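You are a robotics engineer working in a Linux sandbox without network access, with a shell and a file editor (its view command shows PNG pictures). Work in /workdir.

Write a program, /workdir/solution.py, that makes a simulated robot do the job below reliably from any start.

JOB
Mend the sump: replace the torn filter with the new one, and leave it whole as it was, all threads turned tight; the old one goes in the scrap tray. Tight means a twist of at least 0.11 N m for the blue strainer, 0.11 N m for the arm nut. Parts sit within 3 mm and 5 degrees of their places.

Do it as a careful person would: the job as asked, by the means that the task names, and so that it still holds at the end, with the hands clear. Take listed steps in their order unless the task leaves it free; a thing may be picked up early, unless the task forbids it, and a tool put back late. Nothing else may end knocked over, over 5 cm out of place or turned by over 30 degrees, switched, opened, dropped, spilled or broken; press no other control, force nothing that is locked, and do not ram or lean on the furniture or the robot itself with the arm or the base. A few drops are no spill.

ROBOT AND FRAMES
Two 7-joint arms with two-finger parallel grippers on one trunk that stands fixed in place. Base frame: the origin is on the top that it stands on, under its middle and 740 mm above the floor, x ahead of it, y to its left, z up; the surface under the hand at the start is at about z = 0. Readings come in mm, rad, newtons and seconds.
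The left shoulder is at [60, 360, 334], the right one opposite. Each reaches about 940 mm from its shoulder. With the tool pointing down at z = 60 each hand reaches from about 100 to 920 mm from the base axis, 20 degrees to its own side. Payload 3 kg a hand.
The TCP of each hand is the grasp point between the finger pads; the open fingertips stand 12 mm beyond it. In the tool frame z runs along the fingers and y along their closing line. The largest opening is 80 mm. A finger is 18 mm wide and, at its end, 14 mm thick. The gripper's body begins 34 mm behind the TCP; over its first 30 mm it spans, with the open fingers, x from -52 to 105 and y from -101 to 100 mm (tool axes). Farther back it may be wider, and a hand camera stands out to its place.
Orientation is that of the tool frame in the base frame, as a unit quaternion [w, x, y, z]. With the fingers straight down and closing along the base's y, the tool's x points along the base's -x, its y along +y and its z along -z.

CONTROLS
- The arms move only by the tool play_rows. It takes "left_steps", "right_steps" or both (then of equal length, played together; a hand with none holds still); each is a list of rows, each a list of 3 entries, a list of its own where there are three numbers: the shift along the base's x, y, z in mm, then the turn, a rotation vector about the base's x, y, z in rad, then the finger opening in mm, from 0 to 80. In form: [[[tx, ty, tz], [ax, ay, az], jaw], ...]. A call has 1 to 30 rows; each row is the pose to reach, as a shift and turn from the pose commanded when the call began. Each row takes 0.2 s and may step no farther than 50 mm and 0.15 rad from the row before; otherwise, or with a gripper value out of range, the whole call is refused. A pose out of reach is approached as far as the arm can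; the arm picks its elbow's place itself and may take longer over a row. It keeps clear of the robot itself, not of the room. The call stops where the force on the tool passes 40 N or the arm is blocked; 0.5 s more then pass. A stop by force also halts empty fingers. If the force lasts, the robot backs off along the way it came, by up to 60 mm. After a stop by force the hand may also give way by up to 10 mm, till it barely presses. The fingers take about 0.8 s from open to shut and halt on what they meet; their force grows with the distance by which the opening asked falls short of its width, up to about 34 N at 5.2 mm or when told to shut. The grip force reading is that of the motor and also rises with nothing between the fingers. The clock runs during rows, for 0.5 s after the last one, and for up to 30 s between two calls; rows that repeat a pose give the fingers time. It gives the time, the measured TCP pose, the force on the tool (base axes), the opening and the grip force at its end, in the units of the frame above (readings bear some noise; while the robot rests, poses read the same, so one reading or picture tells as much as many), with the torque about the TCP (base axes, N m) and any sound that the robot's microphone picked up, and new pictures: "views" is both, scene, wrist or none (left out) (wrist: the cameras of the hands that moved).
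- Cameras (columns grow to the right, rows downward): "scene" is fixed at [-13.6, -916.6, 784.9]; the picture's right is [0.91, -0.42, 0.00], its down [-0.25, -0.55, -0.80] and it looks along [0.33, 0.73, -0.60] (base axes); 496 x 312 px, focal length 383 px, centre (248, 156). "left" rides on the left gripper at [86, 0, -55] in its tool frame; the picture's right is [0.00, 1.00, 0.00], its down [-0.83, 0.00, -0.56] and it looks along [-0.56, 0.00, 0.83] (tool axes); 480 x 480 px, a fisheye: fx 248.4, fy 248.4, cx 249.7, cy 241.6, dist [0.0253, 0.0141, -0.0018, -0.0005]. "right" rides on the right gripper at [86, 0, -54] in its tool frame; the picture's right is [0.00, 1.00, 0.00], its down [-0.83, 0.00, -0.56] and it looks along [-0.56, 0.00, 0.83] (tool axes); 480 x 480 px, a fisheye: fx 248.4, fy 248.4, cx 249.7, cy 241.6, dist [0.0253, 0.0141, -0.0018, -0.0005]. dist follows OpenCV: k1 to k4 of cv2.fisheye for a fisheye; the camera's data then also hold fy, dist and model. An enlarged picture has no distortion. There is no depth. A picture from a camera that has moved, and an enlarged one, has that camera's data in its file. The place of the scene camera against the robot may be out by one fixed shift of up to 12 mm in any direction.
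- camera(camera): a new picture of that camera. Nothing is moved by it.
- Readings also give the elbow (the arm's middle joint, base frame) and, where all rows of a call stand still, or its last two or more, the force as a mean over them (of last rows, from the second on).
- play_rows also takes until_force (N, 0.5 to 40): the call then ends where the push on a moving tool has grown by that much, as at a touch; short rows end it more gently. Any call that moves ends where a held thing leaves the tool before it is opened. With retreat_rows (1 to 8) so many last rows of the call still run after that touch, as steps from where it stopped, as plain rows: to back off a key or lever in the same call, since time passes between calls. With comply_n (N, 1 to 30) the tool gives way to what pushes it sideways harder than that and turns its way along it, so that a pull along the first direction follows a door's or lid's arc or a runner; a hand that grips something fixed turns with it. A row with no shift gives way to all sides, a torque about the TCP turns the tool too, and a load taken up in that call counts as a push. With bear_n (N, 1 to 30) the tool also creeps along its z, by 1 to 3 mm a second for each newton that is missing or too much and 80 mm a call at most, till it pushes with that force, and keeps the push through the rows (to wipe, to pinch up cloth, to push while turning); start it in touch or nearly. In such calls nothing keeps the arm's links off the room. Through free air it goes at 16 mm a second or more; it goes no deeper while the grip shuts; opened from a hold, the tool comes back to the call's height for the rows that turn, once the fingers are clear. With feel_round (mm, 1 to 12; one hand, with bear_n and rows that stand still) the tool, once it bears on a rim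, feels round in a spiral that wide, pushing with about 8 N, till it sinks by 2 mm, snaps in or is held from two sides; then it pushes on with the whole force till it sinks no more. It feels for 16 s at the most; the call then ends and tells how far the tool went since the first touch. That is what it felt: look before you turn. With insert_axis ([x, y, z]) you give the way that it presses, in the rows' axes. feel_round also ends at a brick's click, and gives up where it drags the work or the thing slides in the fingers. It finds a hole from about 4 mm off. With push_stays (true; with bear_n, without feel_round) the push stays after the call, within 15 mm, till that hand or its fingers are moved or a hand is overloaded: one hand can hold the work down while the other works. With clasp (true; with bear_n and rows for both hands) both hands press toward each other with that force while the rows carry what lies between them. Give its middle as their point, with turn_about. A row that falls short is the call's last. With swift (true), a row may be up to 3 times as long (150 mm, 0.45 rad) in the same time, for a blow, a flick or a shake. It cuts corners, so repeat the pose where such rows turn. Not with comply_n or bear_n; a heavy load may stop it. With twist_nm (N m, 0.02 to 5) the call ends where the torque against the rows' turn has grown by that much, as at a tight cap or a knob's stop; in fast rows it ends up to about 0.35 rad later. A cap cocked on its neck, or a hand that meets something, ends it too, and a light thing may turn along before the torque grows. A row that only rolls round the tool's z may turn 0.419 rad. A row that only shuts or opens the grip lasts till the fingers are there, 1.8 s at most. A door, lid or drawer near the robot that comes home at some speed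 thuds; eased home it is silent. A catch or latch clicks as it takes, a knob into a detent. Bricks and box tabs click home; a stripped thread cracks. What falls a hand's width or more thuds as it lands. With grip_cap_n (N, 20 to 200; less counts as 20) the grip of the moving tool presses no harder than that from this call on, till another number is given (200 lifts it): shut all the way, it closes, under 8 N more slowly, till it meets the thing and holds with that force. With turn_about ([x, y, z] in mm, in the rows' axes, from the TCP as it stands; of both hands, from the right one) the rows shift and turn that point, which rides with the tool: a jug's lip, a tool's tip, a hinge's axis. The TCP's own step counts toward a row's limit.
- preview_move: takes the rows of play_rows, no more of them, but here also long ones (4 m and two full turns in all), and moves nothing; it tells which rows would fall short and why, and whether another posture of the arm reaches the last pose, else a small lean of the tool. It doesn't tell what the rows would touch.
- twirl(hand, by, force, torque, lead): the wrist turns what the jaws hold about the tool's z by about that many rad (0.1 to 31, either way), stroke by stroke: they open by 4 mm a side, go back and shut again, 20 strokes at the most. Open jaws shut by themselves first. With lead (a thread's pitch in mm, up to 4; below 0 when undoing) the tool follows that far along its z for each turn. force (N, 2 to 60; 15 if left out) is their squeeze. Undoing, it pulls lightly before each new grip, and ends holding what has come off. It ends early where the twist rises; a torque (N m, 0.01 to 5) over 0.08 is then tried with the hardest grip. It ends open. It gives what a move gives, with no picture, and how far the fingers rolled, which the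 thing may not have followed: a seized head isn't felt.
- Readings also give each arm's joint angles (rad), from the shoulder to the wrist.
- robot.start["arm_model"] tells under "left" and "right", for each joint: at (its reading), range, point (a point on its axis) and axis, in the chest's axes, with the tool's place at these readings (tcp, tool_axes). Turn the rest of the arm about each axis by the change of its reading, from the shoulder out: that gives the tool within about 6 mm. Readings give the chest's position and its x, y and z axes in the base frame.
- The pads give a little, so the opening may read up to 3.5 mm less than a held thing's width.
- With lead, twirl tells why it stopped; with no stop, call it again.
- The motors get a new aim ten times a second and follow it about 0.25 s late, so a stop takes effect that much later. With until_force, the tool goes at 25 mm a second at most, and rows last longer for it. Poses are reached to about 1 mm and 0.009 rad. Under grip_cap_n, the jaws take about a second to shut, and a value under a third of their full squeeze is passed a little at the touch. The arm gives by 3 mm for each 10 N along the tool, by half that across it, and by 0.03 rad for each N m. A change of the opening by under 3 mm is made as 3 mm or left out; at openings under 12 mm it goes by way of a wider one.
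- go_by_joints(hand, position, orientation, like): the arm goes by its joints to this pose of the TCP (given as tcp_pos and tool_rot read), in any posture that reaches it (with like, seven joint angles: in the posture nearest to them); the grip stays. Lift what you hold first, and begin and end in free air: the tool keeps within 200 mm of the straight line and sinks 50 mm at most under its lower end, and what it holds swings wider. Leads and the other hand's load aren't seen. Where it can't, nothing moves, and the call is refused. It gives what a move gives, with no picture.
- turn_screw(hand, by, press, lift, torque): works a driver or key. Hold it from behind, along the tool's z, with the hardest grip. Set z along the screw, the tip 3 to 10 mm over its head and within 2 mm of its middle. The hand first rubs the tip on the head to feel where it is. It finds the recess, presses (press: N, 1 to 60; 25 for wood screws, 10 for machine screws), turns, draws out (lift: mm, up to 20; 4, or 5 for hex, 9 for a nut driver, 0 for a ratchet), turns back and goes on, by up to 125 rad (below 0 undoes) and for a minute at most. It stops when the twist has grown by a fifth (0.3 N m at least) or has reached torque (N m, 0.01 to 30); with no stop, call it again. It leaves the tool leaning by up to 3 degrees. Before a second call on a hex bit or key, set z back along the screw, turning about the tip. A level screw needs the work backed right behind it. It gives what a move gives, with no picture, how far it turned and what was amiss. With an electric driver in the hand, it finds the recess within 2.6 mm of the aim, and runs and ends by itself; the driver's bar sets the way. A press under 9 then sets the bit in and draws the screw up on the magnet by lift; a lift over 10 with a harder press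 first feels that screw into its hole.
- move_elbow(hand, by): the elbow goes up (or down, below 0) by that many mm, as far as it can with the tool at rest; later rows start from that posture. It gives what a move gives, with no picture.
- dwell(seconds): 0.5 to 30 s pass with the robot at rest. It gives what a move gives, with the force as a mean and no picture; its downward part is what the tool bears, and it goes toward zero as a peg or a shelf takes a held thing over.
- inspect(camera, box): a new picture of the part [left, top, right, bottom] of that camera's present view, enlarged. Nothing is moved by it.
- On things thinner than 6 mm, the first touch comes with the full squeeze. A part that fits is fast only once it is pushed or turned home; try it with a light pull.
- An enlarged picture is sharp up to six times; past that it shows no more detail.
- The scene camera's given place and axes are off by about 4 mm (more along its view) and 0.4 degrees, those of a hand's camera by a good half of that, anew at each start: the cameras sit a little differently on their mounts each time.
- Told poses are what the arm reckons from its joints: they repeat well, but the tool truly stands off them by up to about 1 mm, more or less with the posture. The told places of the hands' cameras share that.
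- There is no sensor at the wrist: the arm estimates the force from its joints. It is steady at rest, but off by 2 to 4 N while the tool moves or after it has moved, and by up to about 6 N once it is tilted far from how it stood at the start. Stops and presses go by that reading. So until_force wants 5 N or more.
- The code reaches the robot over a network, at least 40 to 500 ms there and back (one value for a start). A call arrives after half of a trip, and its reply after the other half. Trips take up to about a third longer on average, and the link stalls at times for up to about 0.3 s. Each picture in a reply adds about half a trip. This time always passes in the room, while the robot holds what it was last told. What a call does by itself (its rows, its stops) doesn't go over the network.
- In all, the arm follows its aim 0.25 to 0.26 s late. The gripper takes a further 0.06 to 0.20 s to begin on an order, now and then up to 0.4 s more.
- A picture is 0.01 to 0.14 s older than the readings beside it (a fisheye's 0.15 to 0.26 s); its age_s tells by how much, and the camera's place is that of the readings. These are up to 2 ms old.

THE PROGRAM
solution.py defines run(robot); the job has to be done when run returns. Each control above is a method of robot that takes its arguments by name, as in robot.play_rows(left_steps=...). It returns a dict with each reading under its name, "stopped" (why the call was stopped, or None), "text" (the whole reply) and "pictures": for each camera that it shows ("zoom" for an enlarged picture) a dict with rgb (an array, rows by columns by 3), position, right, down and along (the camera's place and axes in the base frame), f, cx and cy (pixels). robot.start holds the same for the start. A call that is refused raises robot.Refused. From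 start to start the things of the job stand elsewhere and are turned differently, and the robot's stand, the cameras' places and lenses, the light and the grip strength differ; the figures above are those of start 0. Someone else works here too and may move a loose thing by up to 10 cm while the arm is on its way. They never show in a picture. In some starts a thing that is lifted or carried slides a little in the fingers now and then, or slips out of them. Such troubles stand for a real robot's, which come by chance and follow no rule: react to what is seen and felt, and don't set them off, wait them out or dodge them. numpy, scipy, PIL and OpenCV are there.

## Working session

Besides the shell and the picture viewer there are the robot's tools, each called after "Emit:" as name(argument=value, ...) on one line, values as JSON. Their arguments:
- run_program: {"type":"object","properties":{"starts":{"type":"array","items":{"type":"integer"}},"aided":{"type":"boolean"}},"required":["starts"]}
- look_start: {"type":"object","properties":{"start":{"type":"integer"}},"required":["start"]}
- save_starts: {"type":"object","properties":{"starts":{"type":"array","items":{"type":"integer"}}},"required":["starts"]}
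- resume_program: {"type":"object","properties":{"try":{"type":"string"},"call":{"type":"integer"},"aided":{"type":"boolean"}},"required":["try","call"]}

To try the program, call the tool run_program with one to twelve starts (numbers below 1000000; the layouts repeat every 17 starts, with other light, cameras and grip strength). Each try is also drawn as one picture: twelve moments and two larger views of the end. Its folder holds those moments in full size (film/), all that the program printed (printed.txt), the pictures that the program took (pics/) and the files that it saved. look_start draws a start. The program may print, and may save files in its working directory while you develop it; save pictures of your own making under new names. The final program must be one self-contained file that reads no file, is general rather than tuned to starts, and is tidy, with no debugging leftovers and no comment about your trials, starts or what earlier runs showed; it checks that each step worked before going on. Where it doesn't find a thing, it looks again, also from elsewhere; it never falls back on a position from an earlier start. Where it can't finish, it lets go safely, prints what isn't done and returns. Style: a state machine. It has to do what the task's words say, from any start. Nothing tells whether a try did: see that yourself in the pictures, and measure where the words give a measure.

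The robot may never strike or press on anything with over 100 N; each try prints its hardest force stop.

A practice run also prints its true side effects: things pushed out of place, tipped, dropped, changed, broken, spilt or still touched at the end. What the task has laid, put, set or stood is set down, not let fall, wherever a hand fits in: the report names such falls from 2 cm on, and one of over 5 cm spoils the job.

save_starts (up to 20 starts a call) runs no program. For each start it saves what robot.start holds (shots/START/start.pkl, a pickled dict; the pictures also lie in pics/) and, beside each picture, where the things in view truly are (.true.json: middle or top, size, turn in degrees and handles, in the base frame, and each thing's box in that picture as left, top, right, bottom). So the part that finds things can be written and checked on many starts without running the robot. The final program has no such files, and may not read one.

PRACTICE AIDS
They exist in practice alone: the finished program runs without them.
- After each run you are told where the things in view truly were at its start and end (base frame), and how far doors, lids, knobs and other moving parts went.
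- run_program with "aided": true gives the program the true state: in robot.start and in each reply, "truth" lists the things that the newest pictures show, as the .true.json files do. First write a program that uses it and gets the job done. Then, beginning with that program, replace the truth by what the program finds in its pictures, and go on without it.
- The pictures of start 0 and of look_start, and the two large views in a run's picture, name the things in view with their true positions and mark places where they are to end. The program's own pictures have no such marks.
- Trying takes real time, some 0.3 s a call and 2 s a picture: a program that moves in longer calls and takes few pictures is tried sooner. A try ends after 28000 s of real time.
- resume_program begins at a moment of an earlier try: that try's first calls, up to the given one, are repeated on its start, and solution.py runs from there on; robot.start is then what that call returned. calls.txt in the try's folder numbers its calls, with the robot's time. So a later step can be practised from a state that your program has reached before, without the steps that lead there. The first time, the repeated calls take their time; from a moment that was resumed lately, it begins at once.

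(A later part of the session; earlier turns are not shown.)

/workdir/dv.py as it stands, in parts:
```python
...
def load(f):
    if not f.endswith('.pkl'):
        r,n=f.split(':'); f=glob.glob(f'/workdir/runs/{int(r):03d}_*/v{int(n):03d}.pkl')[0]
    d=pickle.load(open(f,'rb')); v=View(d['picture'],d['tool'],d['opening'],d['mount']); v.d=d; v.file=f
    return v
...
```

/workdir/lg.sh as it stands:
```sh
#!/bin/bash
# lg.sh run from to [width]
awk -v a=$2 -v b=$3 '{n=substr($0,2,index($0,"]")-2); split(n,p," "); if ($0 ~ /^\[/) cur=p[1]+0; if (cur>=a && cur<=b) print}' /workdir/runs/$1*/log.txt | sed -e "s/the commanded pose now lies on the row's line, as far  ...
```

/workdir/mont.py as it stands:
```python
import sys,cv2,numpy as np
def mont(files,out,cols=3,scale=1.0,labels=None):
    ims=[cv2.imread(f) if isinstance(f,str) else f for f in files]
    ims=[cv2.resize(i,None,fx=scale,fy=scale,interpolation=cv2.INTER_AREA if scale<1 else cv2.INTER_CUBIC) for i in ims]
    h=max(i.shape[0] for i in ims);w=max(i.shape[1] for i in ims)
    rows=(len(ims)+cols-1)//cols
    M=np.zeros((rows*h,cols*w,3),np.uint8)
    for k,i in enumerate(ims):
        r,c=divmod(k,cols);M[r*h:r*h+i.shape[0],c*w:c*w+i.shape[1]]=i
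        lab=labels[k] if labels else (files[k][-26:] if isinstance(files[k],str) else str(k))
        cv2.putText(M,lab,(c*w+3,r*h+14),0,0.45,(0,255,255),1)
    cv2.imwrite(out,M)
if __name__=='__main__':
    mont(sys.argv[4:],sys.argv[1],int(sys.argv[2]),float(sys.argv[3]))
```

```bash
cd /workdir && f() { ./lg.sh 020_start$1 $2 $3 ${4:-200} | grep -v "^ *File\|^  *[~^a-z]"; echo; }; f 24 122 137 | sed 's/ J \[[^]]*\]//'; f 23 0 17| sed 's/ J \[[^]]*\]//'; f 30 170 184 260; f 31 176 183| sed 's/ J \[[^]]*\]//'; f 20 346 355 | sed 's/ J \[[^]]*\]//'
```

```text
[122 187.5] spin l 9 (370.3 -244.9 160.7 y161.9 l0.3) F [-0.8,-0.9,-0.9] Tz -0.19 o 42.5 
[123 188.5] follow l 2 (370.2 -244.6 161.2 y162.3 l0.2) F [-1.1,-0.6,-0.8] Tz -0.2 o 42.5 
[124 190.0] shut l 2 (370.1 -244.8 161.2 y162.3 l0.3) F [-1.15,-1.6,-0.67] Tz -0.17 o 29.5 
[125 192.4] spin l 9 (370.0 -245.0 161.7 y-17.6 l0.1) F [-1.0,1.0,1.8] Tz -0.16 o 29.5 
[126 194.1] feel l 5 {uf: 9} (370.2 -244.3 169.1 y-17.9 l0.0) F [-0.1,-1.4,-2.0] Tz -0.18 o 29.5 
[126 194.1] unscrew [left] -> None 0.2s
[127 195.6] feel l 4 {uf: 20} (370.2 -244.7 180.5 y-17.9 l0.2) F [-0.7,-1.0,-2.0] Tz -0.11 o 29.5 
[127 195.6] fetch [arm nut:None] -> left 0.3s
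[127 195.6] spot [arm nut:None,[<left None inf>],[ 370. -245.1 181. ],[[380. 20. 0.]]] -> (200.0 -140.0 0.0 y-0.0 l0.0) 0.1s
[129 200.7] follow l 21 (200.2 -139.6 87.7 y-134.2 l0.3) F [-1.9,-0.5,0.0] Tz -0.12 o 29.4 
[130 200.7] look check_grip arm nut believed (200.1 -139.6 73.2 y-134.2 l0.3) true [200.0,-140.0,81.0] -112.0 1 [70.0,92.0]
[130 200.7] check_grip [left] -> . 0.0s
[131 205.8] feel l 22 {uf: 7.0} (200.1 -140.3 17.6 y-134.2 l0.2) F [-1.4,1.0,0.0] Tz -0.12 o 29.3 ["row 21: FORCE; "]
[132 206.8] open l 1 (200.1 -140.3 17.5 y-134.2 l0.3) F [-1.59,1.01,0.03] Tz -0.12 o 45.3 
[133 208.8] feel l 7 {uf: 10} (199.7 -140.3 47.7 y-134.2 l0.3) F [-2.1,-0.6,-2.9] Tz -0.12 o 45.3 
[133 208.8] set_down [left,(200.0 -140.0 0.0 y-0.0 l0.0)] -> None 0.2s
[133 208.8] STATE ARM_OFF
[133 208.8] plan [spray arm:(370.0 -245.1 112.0 y-0.1 l0.0),None,False] -> [<left (370.0 -245.1 127.0 y-90.1 l0.0) 0.01>,None] 0.0s
[135 212.5] follow l 14 (369.8 -245.2 171.9 y-90.2 l0.0) F [-1.2,0.5,0.1] Tz -0.02 o 60.3 
[136 214.0] follow l 4 (370.1 -245.1 151.9 y-90.2 l0.0) F [-0.8,-0.4,0.3] Tz -0.03 o 60.3 
[137 216.2] feel l 8 {uf: 7.0} (370.2 -245.1 134.0 y-90.2 l0.0) F [-0.7,-1.4,0.2] Tz -0.08 o 60.3 ["row 8: FORCE; "]
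[137 216.2] PRINT the fingers met something on their way down to the spray arm

[ 0 0.0] STATE SURVEY
[ 0 0.0] study [.,[sump:(285.0 -93.9 -0.0 y-90.0 l0.0),scrap tray:(408.5 -386.7 -0.0 y118.7 l0.0),filter:(252.2 -281.6 -0.0 y18.2 l0.0)]] -> None 0.7s
[ 0 0.0] study [.,[sump:(285.0 -93.9 -0.0 y-90.0 l0.0),scrap tray:(408.5 -386.7 -0.0 y118.7 l0.0),filter:(252.2 -281.6 -0.0 y18.2 l0.0)]] -> None 0.0s
[ 2 4.4] follow l 15 (423.2 570.9 449.8 y29.8 l0.2) F [0.4,-0.4,-0.1] Tz -0.25 o 79.9 
[ 4 6.3] follow r 6 (419.6 -360.1 380.3 y-0.0 l0.0) F [0.7,0.7,-0.2] Tz 0.19 o 79.9 
[ 5 6.3] look survey
[ 5 6.3] study [.,[sump:(285.0 -93.9 -0.0 y-90.0 l0.0),scrap tray:(408.5 -386.7 -0.0 y118.7 l0.0),filter:(252.2 -281.6 -0.0 y18.2 l0.0)]] -> None 0.0s
[ 7 9.0] follow r 10 (286.0 -93.3 266.0 y4.6 l0.3) F [-0.1,-0.1,0.5] Tz 0.09 o 79.9 
[ 8 9.0] look calibrate
[ 10 12.0] follow r 11 (286.2 -93.1 230.1 y64.6 l0.2) F [1.3,0.9,0.8] Tz 0.13 o 79.9 
[ 11 12.0] look calibrate
[ 13 14.8] follow r 10 (286.4 -93.1 230.0 y124.8 l0.1) F [-0.5,0.1,0.7] Tz 0.15 o 79.9 
[ 14 14.8] look calibrate
[ 16 17.8] follow r 11 (286.7 -92.6 266.2 y-175.1 l0.2) F [-0.6,-0.2,0.0] Tz 0.12 o 79.9 
[ 17 17.8] look calibrate
[ 17 17.8] fit_sump [[.,.,.,.],(285.0 -93.9 -0.0 y-90.0 l0.0),(0.0 0.0 0.0 y-0.0 l0.0)] -> [(283.5 -94.2 -0.0 y-90.2 l0.0),0.27,(1.2 -3.3 -1.5 y-0.0 l1.0)] 0.3s
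[ 17 17.8] PRINT the sump doesn't look as it should
[ 17 17.8] STATE SURVEY
[ 17 17.8] study [.,[sump:(285.0 -93.9 -0.0 y-90.0 l0.0),scrap tray:(408.5 -386.7 -0.0 y118.7 l0.0),filter:(252.2 -281.6 -0.0 y18.2 l0.0)]] -> None 0.0s
[ 17 17.8] study [.,[sump:(285.0 -93.9 -0.0 y-90.0 l0.0),scrap tray:(408.5 -386.7 -0.0 y118.7 l0.0),filter:(252.2 -281.6 -0.0 y18.2 l0.0)]] -> None 0.0s

[170 277.6] look check_grip blue strainer believed (219.4 -20.1 73.0 y-112.0 l0.3) true [220.0,-20.0,98.0] 113.0 0 [73.0,123.0]
[170 277.6] check_grip [left] -> . 0.0s
[171 282.8] feel l 22 {uf: 7.0} (220.3 -19.6 45.2 y-112.0 l0.3) F [2.2,0.2,-0.8] Tz -0.04 o 32.4 J [1.2,0.3,-0.0,2.7,0.1,0.2,-0.9] ["row 21: FORCE; "]
[172 283.8] open l 1 (220.3 -19.6 45.1 y-112.0 l0.3) F [2.27,0.32,-0.61] Tz -0.03 o 47.5 J [1.2,0.3,-0.0,2.7,0.1,0.2,-0.9] 
[173 285.9] feel l 7 {uf: 10} (219.7 -20.3 74.9 y-112.0 l0.3) F [0.3,1.4,-2.1] Tz -0.13 o 47.5 J [1.3,0.2,-0.1,2.7,0.1,0.3,-0.8] 
[173 285.9] set_down [left,(220.0 -20.0 0.0 y-0.0 l0.0)] -> None 0.1s
[173 285.9] STATE SCREEN_OUT
[173 285.9] plan [steel screen:(370.1 -200.4 70.0 y0.2 l0.0),None,False] -> [<right (370.1 -203.4 87.5 y90.2 l12.0) 0.03>,None] 0.0s
[175 291.8] follow l 25 (423.8 569.9 449.8 y29.9 l0.3) F [-0.2,-0.4,-1.0] Tz 0.04 o 47.5 J [0.2,-0.6,-0.6,2.2,-0.3,1.4,0.3] 
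[176 293.2] retire l 0 {'hand': 'left','by': 150} (424.0 569.9 449.7 y29.8 l0.2) F [1.3,-0.9,-1.2] Tz 0.1 o 47.5 J [-0.2,-0.5,-0.3,2.2,-0.1,1.4,0.1] ['left hand out of reach,approached as far as the arm can: row 1']
[178 299.3] follow r 28 (400.3 -266.4 158.1 y73.7 l12.0) F [-0.9,-3.8,3.4] Tz 0.22 o 69.8 J [-0.1,-0.2,0.5,2.8,-0.1,0.7,-0.9] ['row 26: the force on the tool passed its limit at 45 N (the readings are from after the stop); the commanded pose is now the measure
[178 299.3] PRINT the right arm stopped on its way: row 26: the force on the tool passed its limit at 45 N (the readings are from after the stop); the commanded pose is now the measured one
[179 301.2] open r 1 (399.9 -266.0 157.9 y74.2 l12.1) F [-0.57,-1.74,0.98] Tz 0.05 o 79.9 J [-0.1,-0.2,0.5,2.8,-0.1,0.7,-0.9] 
[180 303.6] feel r 9 {uf: 15} (400.6 -266.4 198.4 y73.7 l11.6) F [-1.2,-0.7,-0.3] Tz 0.05 o 79.9 J [-0.1,-0.3,0.4,2.8,-0.0,0.8,-0.9] 
[180 303.6] STATE SCREEN_OUT
[180 303.6] plan [steel screen:(370.1 -200.4 70.0 y0.2 l0.0),None,False] -> [<right (370.1 -203.4 87.5 y90.2 l12.0) 0.03>,None] 0.0s
[182 305.5] follow r 5 (369.9 -202.6 133.0 y90.0 l11.9) F [0.1,-0.5,-1.1] Tz 0.02 o 69.8 J [-0.0,-0.1,0.6,2.8,-0.2,0.6,-0.9] 
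[183 307.0] follow r 4 (370.2 -202.9 107.9 y89.9 l11.8) F [-0.3,0.5,1.3] Tz 0.21 o 69.8 J [-0.1,-0.0,0.6,2.8,-0.3,0.5,-0.8] 
[184 309.0] feel r 7 {uf: 7.0} (370.0 -203.0 87.1 y89.9 l11.8) F [-1.0,-1.0,2.5] Tz 0.14 o 69.8 J [-0.1,0.0,0.5,2.8,-0.5,0.4,-0.6] 

[176 272.4] follow l 21 (423.1 570.1 449.9 y29.8 l0.3) F [-0.7,0.0,0.1] Tz 0.0 o 47.2 
[178 279.0] follow r 30 (320.3 -252.4 132.9 y90.4 l12.1) F [-0.9,-1.8,-0.5] Tz 0.02 o 70.0 
[179 279.8] follow r 1 (320.4 -252.4 133.0 y90.4 l12.1) F [-0.87,-1.85,-0.63] Tz 0.01 o 70.0 
[180 281.1] follow r 4 (320.0 -251.8 108.7 y90.4 l12.1) F [-0.2,-0.5,-0.8] Tz -0.01 o 70.0 
[181 283.1] feel r 7 {uf: 7.0} (320.6 -252.0 87.9 y90.4 l12.1) F [-0.1,-1.7,0.2] Tz -0.04 o 70.0 
[182 284.4] shut r 2 (320.5 -252.0 87.9 y90.4 l12.1) F [-0.15,-1.39,0.72] Tz -0.05 o 49.7 
[183 286.2] feel r 18 {uf: 20} (319.8 -252.2 119.3 y90.4 l12.0) F [-1.3,-1.4,-1.5] Tz -0.13 o 39.6 ['row 7: the held thing left the tool; the commanded pose is now t
[183 286.2] Traceback (most recent call last):
 State.SCREEN_OUT: lambda: self.remove("steel screen"),
<run_path>.Dropped: the steel screen left the right hand

[183 286.2] PRINT 183 <run_path>.Dropped: the steel screen left the right hand

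[346 586.1] follow l 5 (279.2 79.3 39.6 y-14.2 l0.2) F [-0.5,-0.3,1.0] Tz 0.21 o 59.5 
[347 587.2] follow l 2 (279.2 79.3 39.6 y-14.8 l0.2) F [-0.5,-0.5,0.7] Tz 0.25 o 59.5 
[348 589.5] feel l 8 {uf: 7.0} (279.0 79.7 15.6 y-14.8 l0.2) F [-0.3,-1.2,0.5] Tz 0.15 o 59.5 
[349 591.3] shut l 2 (279.0 79.8 15.6 y-14.8 l0.2) F [-0.45,-1.0,0.94] Tz 0.21 o 40.0 
[350 592.8] feel l 4 {uf: 20} (279.2 79.7 27.6 y-14.7 l0.2) F [-0.1,-0.2,-0.9] Tz 0.06 o 40.0 
[350 592.8] fetch [spray arm:None,(370.3 -195.7 112.0 y-0.1 l0.0)] -> left 0.2s
[352 594.5] follow l 17 (279.9 80.0 102.6 y-14.8 l0.4) F [0.7,0.3,0.2] Tz -0.02 o 0.0 ['row 3: the held thing left the tool; the commanded pose is now the measured on
[352 594.5] Traceback (most recent call last):
 State.ARM_ON: lambda: self.fit("spray arm"),
<run_path>.Dropped: the spray arm left the left hand

[352 594.5] PRINT 352 <run_path>.Dropped: the spray arm left the left hand
[353 597.2] <module> r 0 {'seconds': 2} (-116.6 -740.8 450.0 y-114.7 l0.1) F [-1.11,-0.12,0.09] Tz -0.1 o 63.5 
[354 599.0] follow l 6 (279.4 79.8 259.9 y-14.9 l0.3) F [1.0,-0.9,1.2] Tz -0.07 o 80.0 
[355 599.0] look run
[355 599.0] PRINT DROP spray arm at (279.9 80.0 102.6 y-14.8 l0.4) now [281.0,80.0,11.0] -9.0 0
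```

```bash
cd /workdir && f() { ./lg.sh 020_start$1 $2 $3 ${4:-200} | grep -v "^ *File\|^  *[~^a-z]"; echo; }; f 25 200 215 330;  f 29 232 297 230 | sed 's/ Tz [^ ]*//' | grep -v "follow . [23] "
```

```text
[200 337.7] feel r 7 {uf: 7.0} (319.7 -54.0 87.6 y89.8 l0.3) F [-0.9,-1.9,0.1] Tz -0.01 o 69.9 J [-0.2,0.2,0.9,2.7,-0.5,0.4,-0.3] 
[201 339.6] shut r 2 (319.7 -54.2 87.5 y89.8 l0.3) F [-0.78,-1.65,0.3] Tz -0.09 o 49.8 J [-0.2,0.2,0.9,2.7,-0.5,0.4,-0.3] 
[202 343.9] feel r 18 {uf: 20} (320.0 -54.4 169.2 y89.8 l0.3) F [1.4,-1.4,-1.4] Tz -0.06 o 49.8 J [-0.2,-0.3,1.1,2.7,0.4,0.6,-1.0] 
[202 343.9] fetch [steel screen:None] -> right 0.3s
[202 343.9] spot [steel screen:None,[<right None inf>],[320. -53.7 169.5],[[ 500. -100. 0.]]] -> (300.0 240.0 0.0 y-0.0 l0.0) 0.2s
[204 348.1] follow r 14 (300.1 235.8 90.6 y89.7 l0.5) F [0.6,-2.8,0.0] Tz 0.1 o 49.8 J [-1.3,-0.8,2.4,1.8,0.7,0.8,-0.8] 
[205 348.1] look check_grip steel screen believed (300.0 238.9 73.1 y-0.3 l0.5) true [300.0,240.0,84.0] -90.0 0 [73.0,95.0]
[205 348.1] check_grip [right] -> . 0.0s
[206 353.3] feel r 22 {uf: 7.0} (300.4 236.5 17.3 y89.7 l0.5) F [0.9,0.8,-0.1] Tz -0.09 o 49.8 J [-1.3,-0.9,2.5,1.8,0.8,0.7,-0.9] ["row 22: FORCE; "]
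[207 354.4] open r 1 (300.3 236.5 17.2 y89.7 l0.5) F [0.52,0.33,1.21] Tz -0.08 o 63.5 J [-1.3,-0.9,2.5,1.8,0.8,0.7,-0.9] 
[208 356.4] feel r 7 {uf: 10} (300.1 236.0 47.3 y89.7 l0.5) F [0.0,-1.8,-1.5] Tz -0.17 o 63.5 J [-1.3,-0.9,2.4,1.8,0.8,0.8,-0.8] 
[208 356.4] set_down [right,(300.0 240.0 0.0 y-0.0 l0.0)] -> None 0.2s
[208 356.4] STATE SCRAP
[208 356.4] plan [torn filter:(320.4 -9.3 12.0 y-0.1 l0.0),(407.7 -425.4 4.0 y117.2 l0.0),False] -> [<left (320.4 -9.3 64.0 y-90.1 l0.0) 0.00>,<right (407.7 -425.4 56.0 y34.3 l0.0) 0.00>] 0.0s
[210 363.4] follow r 30 (548.2 -473.9 370.0 y5.5 l0.3) F [-0.9,-2.2,-1.7] Tz -0.09 o 63.5 J [-2.0,0.5,2.0,2.1,-0.5,1.3,0.1] 
[211 368.4] follow r 25 (-39.6 -778.3 441.6 y-101.3 l0.4) F [0.5,-1.3,-1.4] Tz -0.04 o 63.5 J [-2.9,1.7,2.4,2.1,-1.2,2.4,1.0] ['right hand out of reach,approached as far as the arm can: row 21 (row 21: joint 1,2 at its end (1 is at the shoulder); short by 6.0 mm and 0.017 rad)']
[211 368.4] PRINT the right arm stopped on its way: out of reach
[211 368.4] STATE SCRAP
[211 368.4] plan [torn filter:(320.4 -9.3 12.0 y-0.1 l0.0),(407.7 -425.4 4.0 y117.2 l0.0),False] -> [<left (320.4 -9.3 64.0 y-90.1 l0.0) 0.00>,<right (407.7 -425.4 56.0 y34.3 l0.0) 0.00>] 0.0s
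[212 368.4] preview_move ['right hand would fall short: row 1,2,3,4 (row 1: joint 1,2 at its end (1 is at the shoulder); short by 9.0 mm and 0.017 rad; another posture of the arm reaches the last pose)']
[213 368.4] preview_move ['right hand would fall short: row 1,2,3,4 (row 1: joint 1,2 at its end (1 is at the shoulder); short by 9.0 mm and 0.017 rad; another posture of the arm reaches the last pose)']
[214 368.4] preview_move ['right hand would fall short: row 1,2,3,4,5,6,7,8,9,10 (row 1: joint 1,2 at its end (1 is at the shoulder); short by 14.0 mm and 0.017 rad; another posture of the arm reaches the last pose)']
[215 368.4] preview_move ['right hand would fall short: row 1,2,3,4,5,6,7,8,9,10 (row 1: joint 1,2 at its end (1 is at the shoulder); short by 16.0 mm and 0.017 rad; another posture of the arm reaches the last pose)']
[215 368.4] PRINT there is no clear way for the right hand
[215 368.4] STATE SCRAP
[215 368.4] plan [torn filter:(320.4 -9.3 12.0 y-0.1 l0.0),(407.7 -425.4 4.0 y117.2 l0.0),False] -> [<left (320.4 -9.3 64.0 y-90.1 l0.0) 0.00>,<right (407.7 -425.4 56.0 y34.3 l0.0) 0.00>] 0.0s

[232 423.0] follow l 4 (135.8 -113.1 92.1 y-96.0 l0.2) F [-0.1,1.3,1.4] o 68.3 J [1.1,0.3,0.3,2.5,-0.2,0.4,-0.1] 
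[233 423.0] look sight
[233 423.0] sight [left,filter:(135.8 -112.4 -0.0 y-113.0 l0.0)] -> None 0.0s ('true',[136.0,-113.0,29.0],167.0,0)
[235 426.5] feel l 7 {uf: 7.0} (135.2 -112.6 52.3 y-96.0 l0.2) F [2.1,0.7,0.9] o 68.3 J [1.2,0.4,0.2,2.4,-0.2,0.3,-0.1] 
[236 428.0] shut l 2 (135.2 -112.6 52.3 y-96.0 l0.2) F [1.96,0.72,0.89] o 47.0 J [1.2,0.4,0.2,2.4,-0.2,0.3,-0.1] 
[237 429.6] feel l 4 {uf: 20} (135.7 -112.8 63.8 y-96.0 l0.2) F [1.9,1.4,-0.4] o 47.0 J [1.2,0.4,0.2,2.5,-0.2,0.3,-0.1] 
[237 429.6] fetch [filter:None,(319.4 -11.1 12.0 y0.0 l0.0)] -> left 0.3s
[239 432.8] follow l 11 (319.0 -11.5 124.6 y-90.2 l0.3) F [1.1,1.8,1.9] o 47.0 J [0.8,0.1,0.1,2.6,-0.0,0.5,-0.6] 
[240 432.8] look check_grip filter believed (319.2 -11.6 72.6 y-90.2 l0.3) true [319.0,-11.0,101.0] 173.0 0 [72.0,130.0]
[240 432.8] check_grip [left] -> . 0.0s
[242 436.4] feel l 6 {uf: 7.0} (319.0 -12.0 106.2 y-90.2 l0.3) F [1.0,0.8,1.9] o 47.0 J [0.8,0.2,0.1,2.6,-0.1,0.4,-0.6] 
[243 437.8] feel l 14 {uf: 7.0} (319.2 -12.3 101.9 y-90.2 l0.3) F [0.6,1.6,0.3] o 47.0 J [0.8,0.2,0.1,2.6,-0.1,0.4,-0.6] ["row 3: FORCE; "]
[244 455.2] insert l 5 {'bear_n': 8,'feel_round': 4} (319.9 -4.1 94.4 y-86.1 l0.5) F [1.96,2.37,7.19] o 46.7 J [0.8,0.2,0.1,2.6,-0.1,0.4,-0.5] ['the left tool went since the first touch: [0.3,8.4,-7.5]']
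[245 456.4] feel l 11 {uf: 7.0} (320.0 -3.9 94.1 y-86.1 l0.1) F [-0.1,0.6,-0.1] o 46.7 J [0.8,0.2,0.1,2.6,-0.1,0.4,-0.5] ["row 3: FORCE; "]
[245 456.4] PRINT the filter doesn't go into its seat
[246 459.0] feel l 9 {uf: 15} (319.6 -4.2 133.9 y-86.1 l0.3) F [-0.3,-0.7,-0.7] o 46.7 J [0.8,0.1,0.2,2.6,-0.0,0.5,-0.5] 
[246 459.0] STATE FILTER_IN
[246 459.0] fetch [filter:None,(319.4 -11.1 12.0 y0.0 l0.0)] -> left 0.0s
[249 460.4] look check_grip filter believed (318.6 -11.2 72.5 y-90.2 l0.6) true [318.0,-19.0,102.0] 168.0 21 [66.0,138.0]
[249 460.4] check_grip [left] -> . 0.0s
[250 462.2] follow l 4 (319.3 -11.0 124.8 y-89.9 l10.1) F [0.7,1.1,0.3] o 46.7 J [0.8,0.2,0.1,2.5,-0.2,0.7,-0.4] 
[251 464.1] feel l 6 {uf: 7.0} (319.6 -11.2 105.6 y-89.9 l10.1) F [1.5,0.4,1.7] o 46.7 J [0.8,0.2,0.1,2.5,-0.2,0.6,-0.4] 
[252 465.7] feel l 14 {uf: 7.0} (320.0 -11.3 101.6 y-89.9 l10.1) F [1.5,0.7,2.0] o 46.7 J [0.8,0.2,0.1,2.4,-0.2,0.6,-0.4] ["row 4: FORCE; "]
[253 475.4] insert l 5 {'bear_n': 8,'feel_round': 4} (317.5 -11.8 98.4 y-87.2 l9.1) F [0.86,4.11,9.35] o 46.4 J [0.9,0.2,0.1,2.5,-0.3,0.6,-0.3] ['the left tool went since the first touch: [-2.5,-0.3,-3.2]','row 5: it sank 
[254 476.6] feel l 12 {uf: 7.0} (317.6 -11.8 98.4 y-87.3 l9.1) F [0.0,2.2,-0.6] o 46.4 J [0.9,0.2,0.1,2.5,-0.3,0.6,-0.3] ["row 3: FORCE; "]
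[254 476.6] PRINT the filter doesn't go into its seat
[255 479.1] feel l 9 {uf: 15} (317.6 -11.8 138.7 y-87.3 l9.2) F [0.2,1.1,-0.8] o 46.4 J [0.8,0.1,0.1,2.5,-0.2,0.7,-0.4] 
[255 479.1] STATE FILTER_IN
[255 479.1] fetch [filter:None,(319.4 -11.1 12.0 y0.0 l0.0)] -> left 0.0s
[258 480.6] look check_grip filter believed (318.9 -11.0 72.5 y-89.9 l0.1) true [318.0,-15.0,101.0] 167.0 14 [67.0,134.0]
[258 480.6] check_grip [left] -> . 0.0s
[259 482.4] follow l 4 (319.6 -9.7 124.9 y-89.6 l19.2) F [0.6,0.7,-0.3] o 46.4 J [0.9,0.2,0.1,2.4,-0.3,0.9,-0.3] 
[260 484.1] feel l 5 {uf: 7.0} (319.8 -9.6 108.6 y-89.6 l19.2) F [0.8,1.3,-1.2] o 46.4 J [0.9,0.3,0.1,2.4,-0.3,0.8,-0.3] 
[261 487.4] feel l 13 {uf: 7.0} (319.2 -9.6 65.9 y-89.6 l19.2) F [0.0,1.8,1.5] o 46.4 J [0.9,0.4,0.1,2.3,-0.4,0.7,-0.3] ["row 13: FORCE; "]
[261 487.4] insert [left] -> None 0.1s
[262 488.6] open l 1 (319.2 -9.6 65.9 y-89.6 l19.2) F [0.07,1.83,1.77] o 62.4 J [0.9,0.4,0.1,2.3,-0.4,0.7,-0.3] 
[263 490.8] feel l 7 {uf: 10} (319.4 -9.3 95.8 y-89.6 l19.2) F [2.8,1.4,0.2] o 62.4 J [0.9,0.3,0.1,2.4,-0.3,0.8,-0.3] 
[266 492.1] look fit
[266 492.1] STATE SCREEN_IN
[266 492.1] plan [steel screen:(401.1 -540.2 0.0 y-75.1 l0.0),(319.4 -51.1 70.0 y0.0 l0.0),True] -> [<right (398.2 -540.9 17.5 y14.9 l0.0) 0.00>,None] 0.0s
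[268 498.0] follow l 23 (423.3 570.5 450.3 y30.1 l0.0) F [2.0,0.6,0.6] o 62.4 J [0.0,-0.5,-0.5,2.2,-0.2,1.4,0.2] 
[270 504.0] follow r 25 (397.8 -540.7 127.5 y15.1 l0.4) F [0.4,0.4,1.0] o 69.7 J [-1.0,-0.1,0.5,2.8,0.1,0.4,-0.8] 
[271 504.0] look sight
[271 504.0] sight [right,steel screen:(400.8 -540.1 -0.0 y-75.0 l0.0)] -> None 0.0s ('true',[400.0,-540.0,11.0],-165.0,0)
[274 505.7] look sight
[274 505.7] sight [right,steel screen:(400.8 -540.0 0.0 y-74.9 l0.0)] -> None 0.1s ('true',[400.0,-540.0,11.0],-165.0,0)
[275 507.8] follow r 5 (397.2 -541.3 37.9 y15.1 l0.4) F [0.4,0.7,1.8] o 69.7 J [-0.9,0.3,0.3,2.7,-0.5,0.2,-0.4] 
[277 511.1] feel r 7 {uf: 7.0} (397.8 -541.0 16.9 y15.1 l0.4) F [-0.8,0.0,1.1] o 69.7 J [-0.8,0.4,0.2,2.7,-0.6,0.1,-0.3] 
[278 512.6] shut r 2 (397.4 -541.2 17.4 y15.1 l0.1) F [-0.7,0.8,1.29] o 49.7 J [-0.8,0.4,0.2,2.7,-0.6,0.1,-0.3] 
[279 514.1] feel r 4 {uf: 20} (397.7 -541.2 29.5 y14.9 l0.0) F [-0.5,0.6,-2.8] o 49.7 J [-0.9,0.3,0.2,2.7,-0.6,0.1,-0.3] 
[279 514.1] fetch [steel screen:None,(319.4 -51.1 70.0 y0.0 l0.0)] -> right 0.4s
[281 519.2] follow r 20 (320.2 -52.6 180.3 y90.2 l0.4) F [-1.9,0.1,-0.5] o 49.7 J [-0.2,-0.3,1.1,2.7,0.5,0.7,-1.1] 
[282 519.2] look check_grip steel screen believed (320.2 -49.7 162.8 y0.2 l0.4) true [320.0,-50.0,174.0] -90.0 0 [162.0,185.0]
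[282 519.2] check_grip [right] -> . 0.0s
[284 524.0] feel r 13 {uf: 7.0} (320.1 -53.1 133.5 y90.2 l0.4) F [-1.1,-0.1,-1.2] o 49.7 J [-0.5,-0.1,1.4,2.7,0.2,0.5,-0.9] 
[285 527.5] feel r 14 {uf: 7.0} (320.5 -52.1 86.8 y90.2 l0.3) F [1.2,0.2,-0.3] o 49.7 J [-1.2,-0.3,2.2,2.7,0.6,0.4,-1.1] ["row 14: FORCE; "]
[285 527.5] insert [right] -> None 0.2s
[286 528.8] open r 1 (320.5 -52.1 86.8 y90.2 l0.3) F [1.02,0.04,0.7] o 63.7 J [-1.2,-0.3,2.2,2.7,0.6,0.4,-1.1] 
[287 531.0] feel r 7 {uf: 10} (320.5 -52.4 117.1 y90.2 l0.3) F [0.5,-0.6,-1.1] o 63.7 J [-0.9,-0.1,1.9,2.7,0.3,0.4,-0.9] 
[290 532.5] look fit
[290 532.5] STATE STRAINER_IN
[290 532.5] plan [blue strainer:(360.8 180.0 0.0 y-31.2 l0.0),(319.4 -11.1 47.0 y0.0 l0.0),True] -> [<left (360.8 180.0 45.0 y-30.9 l0.0) 0.04>,None] 0.0s
[292 539.9] follow r 30 (17.3 -775.9 418.3 y-91.1 l0.1) F [0.8,-0.6,-1.1] o 63.7 J [-2.9,1.7,2.4,2.2,-1.2,2.3,1.0] 
[293 540.8] follow r 5 (-5.3 -773.3 425.2 y-94.8 l0.2) F [2.6,-0.2,-0.6] o 63.7 J [-2.9,1.7,2.4,2.1,-1.2,2.3,1.0] ['right hand out of reach,approached as far as the arm can: row 1 (row 1: joint 1,2 at its end (1 is at the
[293 540.8] PRINT the right arm stopped on its way: out of reach
[293 540.8] STATE STRAINER_IN
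[293 540.8] plan [blue strainer:(360.8 180.0 0.0 y-31.2 l0.0),(319.4 -11.1 47.0 y0.0 l0.0),True] -> [<left (360.8 180.0 45.0 y-30.9 l0.0) 0.04>,None] 0.0s
[294 540.8] preview_move ['right hand would fall short: row 1,2,3,4 (row 1: joint 1,2 at its end (1 is at the shoulder); short by 16.0 mm and 0.052 rad; another posture of the arm reaches the last pose)']
[295 540.8] preview_move ['right hand would fall short: row 1,2,3,4 (row 1: joint 1,2 at its end (1 is at the shoulder); short by 11.0 mm and 0.035 rad; another posture of the arm reaches the last pose)']
[296 540.8] preview_move ['right hand would fall short: row 1,2,3,4,5,6,7,8,9,10 (row 1: joint 1,2 at its end (1 is at the shoulder); short by 15.0 mm and 0.035 rad; another posture of the arm reaches the last pose)']
[297 540.8] preview_move ['right hand would fall short: row 1,2,3,4,5,6,7,8,9,10 (row 1: joint 1,2 at its end (1 is at the shoulder); short by 16.0 mm and 0.035 rad; another posture of the arm reaches the last pose)']
[297 540.8] PRINT there is no clear way for the right hand
[297 540.8] STATE STRAINER_IN
[297 540.8] plan [blue strainer:(360.8 180.0 0.0 y-31.2 l0.0),(319.4 -11.1 47.0 y0.0 l0.0),True] -> [<left (360.8 180.0 45.0 y-30.9 l0.0) 0.04>,None] 0.0s
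```

```bash
cd /workdir && ./lg.sh 020_start29 239 243 200 | sed 's/ J \[[^]]*\]//'; ls runs/020_start24/*.pkl runs/020_start31/v18*.pkl | tail -8; cat > t2.py <<'E'
from dv import *
ims=[]
for f in sys.argv[1:]:
    v=load(f); print(f,v.d['side'],v.d['held'],{k:(x['centre'],x['yaw'],x.get('tilt')) for k,x in v.d['truth'].items() if k not in('sump leaflet','scrap tray')})
    im=v.picture['rgb'][:,:,::-1]; im=(np.clip(im/np.percentile(im,98),0,1)**.8*255).astype(np.uint8)
    ims.append(cv2.resize(im,(520,520)))
while len(ims)%3 and len(ims)>3: ims.append(ims[0]*0)
cv2.imwrite('/tmp/m.png',np.vstack([np.hstack(ims[i:i+3]) for i in range(0,len(ims),3)]))
E
python3 t2.py runs/020_start24/v130.pkl runs/020_start29/v240.pkl runs/020_start29/v249.pkl | cut -c1-300; python3 -c "
import cv2,numpy as np
m=cv2.imread('/tmp/m.png');a=cv2.imread('/workdir/runs/020_start24/film.png')[600:];b=cv2.imread('/workdir/runs/020_start31/film.png')[600:]
w=1560;r=lambda x:cv2.resize(x,(w,int(x.shape[0]*w/x.shape[1])))
cv2.imwrite('/tmp/m.png',np.vstack([m,r(a),r(b)]))"
```

```text
[239 432.8] follow l 11 (319.0 -11.5 124.6 y-90.2 l0.3) F [1.1,1.8,1.9] Tz 0.14 o 47.0 
[240 432.8] look check_grip filter believed (319.2 -11.6 72.6 y-90.2 l0.3) true [319.0,-11.0,101.0] 173.0 0 [72.0,130.0]
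[240 432.8] check_grip [left] -> . 0.0s
[241 434.4] follow l 2 (318.8 -11.5 124.6 y-90.2 l0.3) F [1.2,1.8,2.1] Tz 0.15 o 47.0 
[242 436.4] feel l 6 {uf: 7.0} (319.0 -12.0 106.2 y-90.2 l0.3) F [1.0,0.8,1.9] Tz 0.11 o 47.0 
[243 437.8] feel l 14 {uf: 7.0} (319.2 -12.3 101.9 y-90.2 l0.3) F [0.6,1.6,0.3] Tz 0.1 o 47.0 ["row 3: FORCE; "]
runs/020_start24/v014.pkl
runs/020_start24/v017.pkl
runs/020_start24/v023.pkl
runs/020_start24/v026.pkl
runs/020_start24/v029.pkl
runs/020_start24/v032.pkl
runs/020_start24/v035.pkl
runs/020_start24/v130.pkl
runs/020_start24/v130.pkl left arm nut {'filter': ([235.0, -485.0, 29.0], 67.0, 0), 'steel screen': ([370.0, -200.0, 81.0], -90.0, 0), 'spray arm': ([370.0, -245.0, 123.0], -90.0, 0), 'blue strainer': ([370.0, -160.0, 72.0], -90.0, 0), 'arm nut': ([200.0, -140.0, 81.0], -112.0, 1)}
runs/020_start29/v240.pkl left filter {'filter': ([319.0, -11.0, 101.0], 173.0, 0), 'steel screen': ([400.0, -540.0, 11.0], -165.0, 0), 'spray arm': ([560.0, -260.0, 11.0], -120.0, 0), 'blue strainer': ([358.0, 181.0, 25.0], -165.0, 0), 'arm nut': ([460.0, -241.0, 11.0], -113.0, 0), 'torn filter': (
runs/020_start29/v249.pkl left filter {'filter': ([318.0, -19.0, 102.0], 168.0, 21), 'steel screen': ([400.0, -540.0, 11.0], -165.0, 0), 'spray arm': ([560.0, -260.0, 11.0], -120.0, 0), 'blue strainer': ([358.0, 181.0, 25.0], -165.0, 0), 'arm nut': ([460.0, -241.0, 11.0], -113.0, 0), 'torn filter': ls: cannot access 'runs/020_start31/v18*.pkl': No such file or directory
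```

View /tmp/m.png

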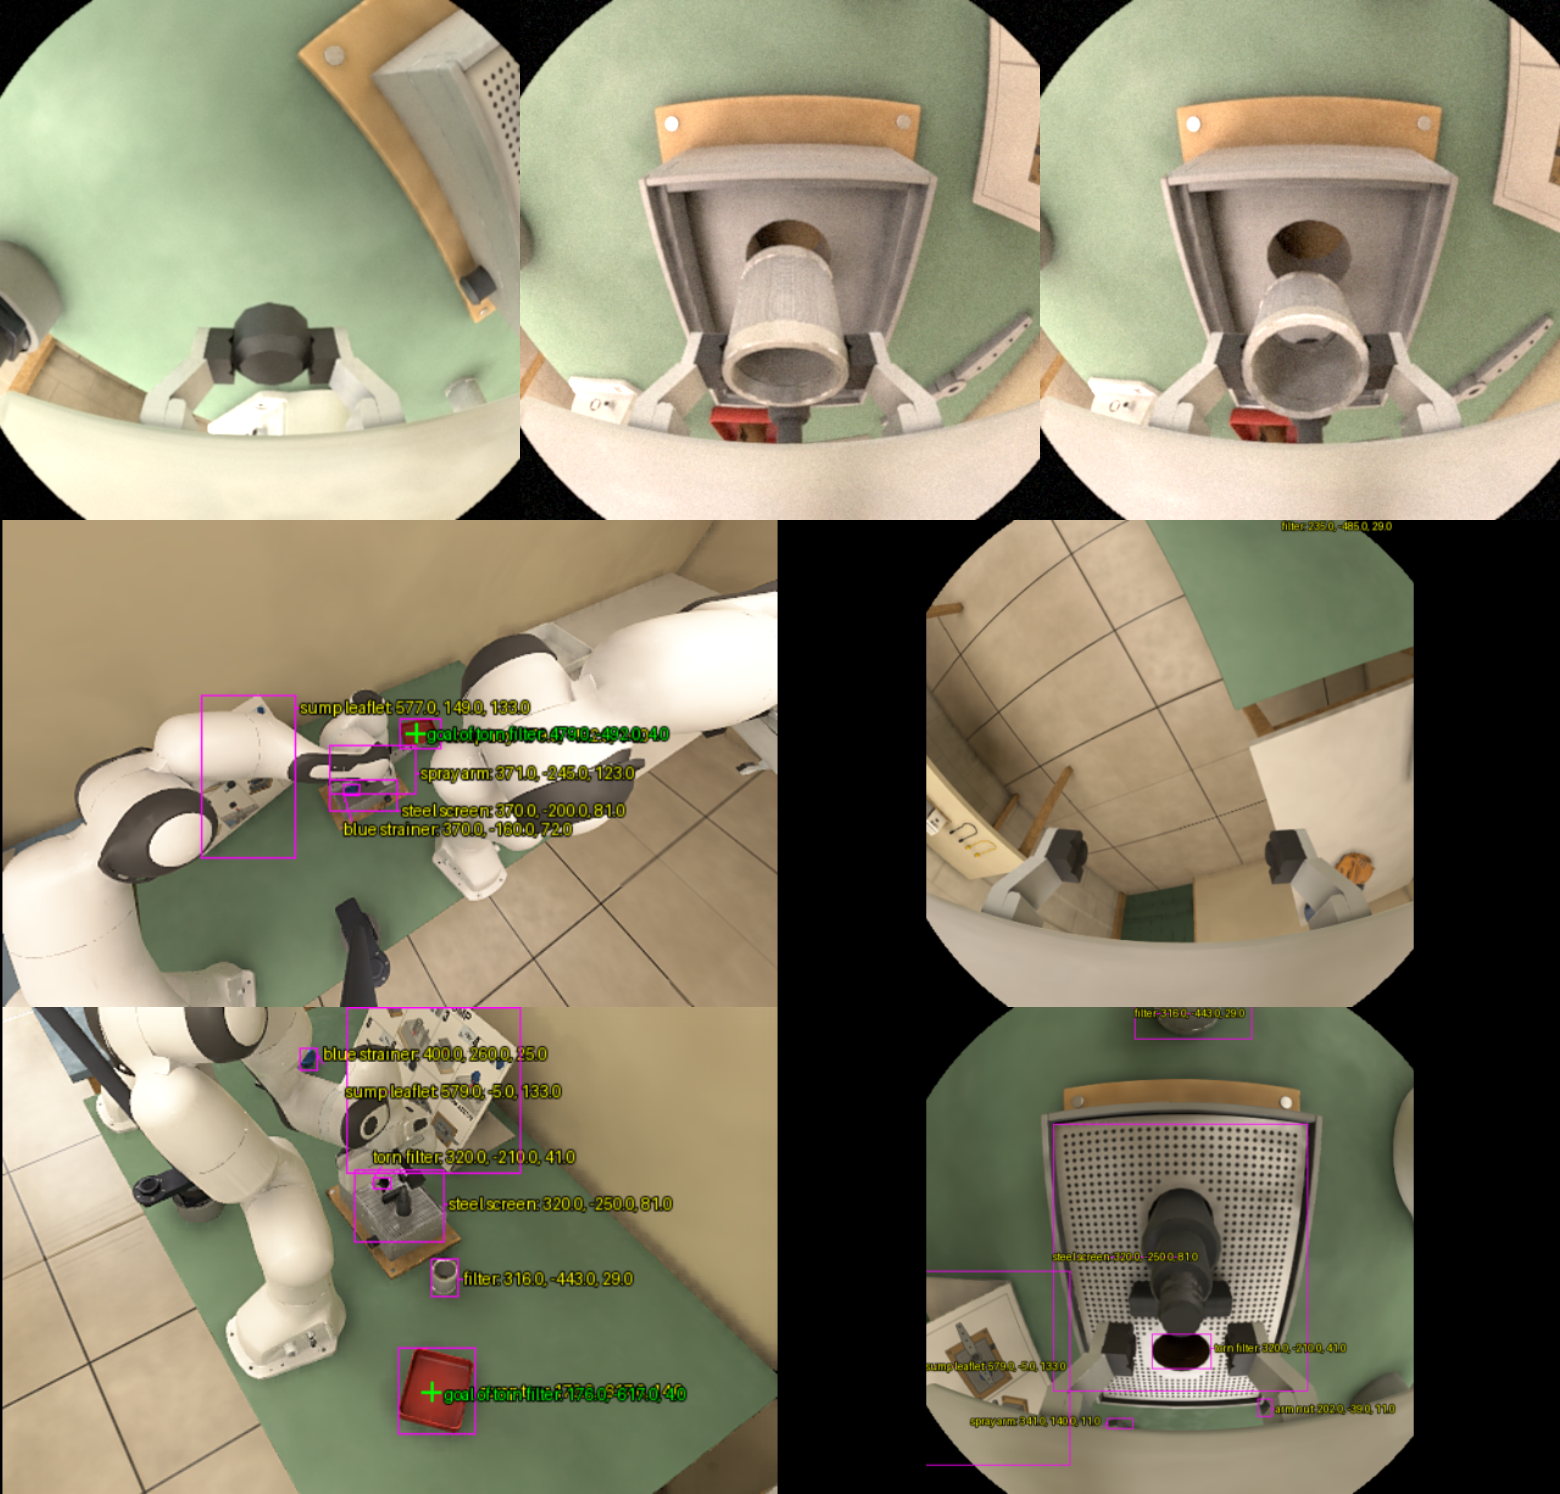

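```bash
cd /workdir && cat > solution.py <<'E'
import cv2, numpy as np
def run(robot):
    ims=[]
    def show(r):
        t=r.get('truth'); t=t['things'] if isinstance(t,dict) else t
        print(r.get('left_tcp_pos'), r.get('left_opening'), r.get('left_force'), [(x['centre'],x['yaw'],x.get('tilt'),x.get('foot_top_z')) for x in t or [] if x['name']=='arm nut'])
        ims.append(r['pictures']['left']['rgb'][:,:,::-1])
    show(robot.camera(camera='left'))
    show(robot.play_rows(left_steps=[[[0,0,0],[0,0,0],45]],views='wrist'))
    show(robot.play_rows(left_steps=[[[0,0,5*k],[0,0,0],45] for k in (.5,1.5,2.5,3.5,4.5,5.5,6)],until_force=10,views='wrist'))
    show(robot.play_rows(left_steps=[[[0,0,0],[0,0,0],80]]*3,views='wrist'))
    cv2.imwrite('m.png',np.hstack(ims))
E
```

```text
(no output)
```

Emit:
resume_program(try="020_start24", call=131, aided=true)

```text
start 24: the program ran to its end; ended at 211 s after 4 calls; force stops 0; side effects: dw nut is still touched; picture: runs/021_start24/film.png
truly, at the start (base frame, mm): filter middle [235.0, -485.0, 29.0], turned 67.0 degrees; steel screen middle [370.0, -200.0, 81.0], turned -90.0 degrees; spray arm middle [370.0, -245.0, 123.0], turned -90.0 degrees; blue strainer middle [370.0, -160.0, 72.0], turned -90.0 degrees; arm nut middle [370.0, -245.0, 146.0], turned -90.0 degrees; scrap tray top [479.0, -492.0, 4.0], turned -106.0 degrees; sump leaflet middle [577.0, 149.0, 133.0], turned -72.0 degrees; scrap tray middle [479.0, -492.0, 14.0], turned -106.0 degrees
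truly, at the end (base frame, mm): filter middle [235.0, -485.0, 29.0], turned 67.0 degrees; steel screen middle [370.0, -200.0, 81.0], turned -90.0 degrees; spray arm middle [370.0, -245.0, 123.0], turned -90.0 degrees; arm nut middle [182.0, -122.0, 39.0], turned -112.0 degrees; scrap tray top [479.0, -492.0, 4.0], turned -106.0 degrees
None None None [([200.0, -141.0, 11.0], -112.0, 0, [0.0, 21.0])]
[200.2, -140.3, 17.4] 45.3 [-1.6, 1.1, 0.1] [([195.0, -136.0, 11.0], -111.0, 1, [0.0, 21.0])]
[200.0, -139.6, 47.5] 45.3 [-2.1, -1.1, -3.1] [([195.0, -134.0, 40.0], -112.0, 4, [27.0, 52.0])]
[200.0, -139.6, 47.4] 80.0 [-2.1, -1.1, -3.2] [([182.0, -122.0, 39.0], -112.0, 4, [27.0, 52.0])]
```

View /workdir/runs/021_start24/m.png

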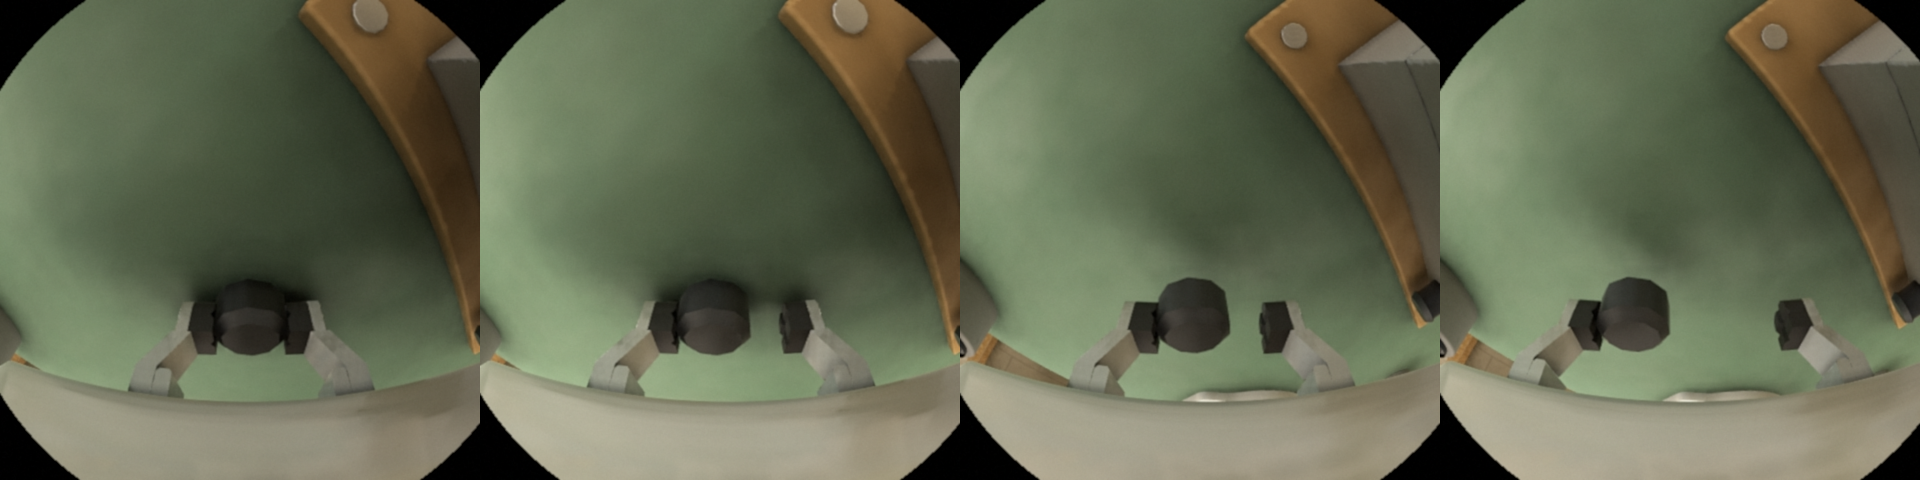

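```bash
cd /workdir && cat > solution.py <<'E'
def run(robot):
    def show(tag,r):
        t=r.get('truth'); t=t['things'] if isinstance(t,dict) else t
        print(tag,r.get('left_tcp_pos'), r.get('left_opening'), r.get('left_force'), r['stopped'] and 'stop',[(x['centre'],x['yaw'],x.get('tilt'),x.get('foot_top_z')) for x in t or [] if x['name']=='arm nut'])
    P=lambda rows,**k: robot.play_rows(left_steps=rows,views='wrist',**k)
    Z=[0,0,0]
    show('open',P([[Z,Z,45]]))
    show('down',P([[[0,0,-k],Z,45] for k in (1,2,3,4)],until_force=10))
    show('wider',P([[Z,Z,60]]))
    show('up',P([[[0,0,5*k],Z,60] for k in (.5,1.5,2.5,3)],until_force=10))
E
```

```text
(no output)
```

Emit:
resume_program(try="020_start24", call=131, aided=true)

```text
start 24: the program ran to its end; ended at 211 s after 4 calls; force stops 0; side effects: none; picture: runs/022_start24/film.png
truly, at the start (base frame, mm): filter middle [235.0, -485.0, 29.0], turned 67.0 degrees; steel screen middle [370.0, -200.0, 81.0], turned -90.0 degrees; spray arm middle [370.0, -245.0, 123.0], turned -90.0 degrees; blue strainer middle [370.0, -160.0, 72.0], turned -90.0 degrees; arm nut middle [370.0, -245.0, 146.0], turned -90.0 degrees; scrap tray top [479.0, -492.0, 4.0], turned -106.0 degrees; sump leaflet middle [577.0, 149.0, 133.0], turned -72.0 degrees; scrap tray middle [479.0, -492.0, 14.0], turned -106.0 degrees
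truly, at the end (base frame, mm): filter middle [235.0, -485.0, 29.0], turned 67.0 degrees; steel screen middle [370.0, -200.0, 81.0], turned -90.0 degrees; spray arm middle [370.0, -245.0, 123.0], turned -90.0 degrees; arm nut middle [195.0, -136.0, 11.0], turned -111.0 degrees; scrap tray top [479.0, -492.0, 4.0], turned -106.0 degrees; scrap tray middle [479.0, -492.0, 14.0], turned -106.0 degrees
open [200.1, -140.3, 17.4] 45.3 [-1.6, 1.0, -0.1] None [([195.0, -136.0, 11.0], -111.0, 1, [0.0, 21.0])]
down [199.9, -140.2, 13.7] 45.3 [-2.2, -0.6, 0.5] None [([195.0, -136.0, 11.0], -111.0, 0, [0.0, 21.0])]
wider [199.8, -140.2, 13.7] 60.3 [-2.1, -0.6, 0.4] None [([195.0, -136.0, 11.0], -111.0, 0, [0.0, 21.0])]
up [200.5, -139.9, 28.6] 60.3 [-1.4, -1.4, -2.5] None [([195.0, -136.0, 11.0], -111.0, 0, [0.0, 21.0])]
```

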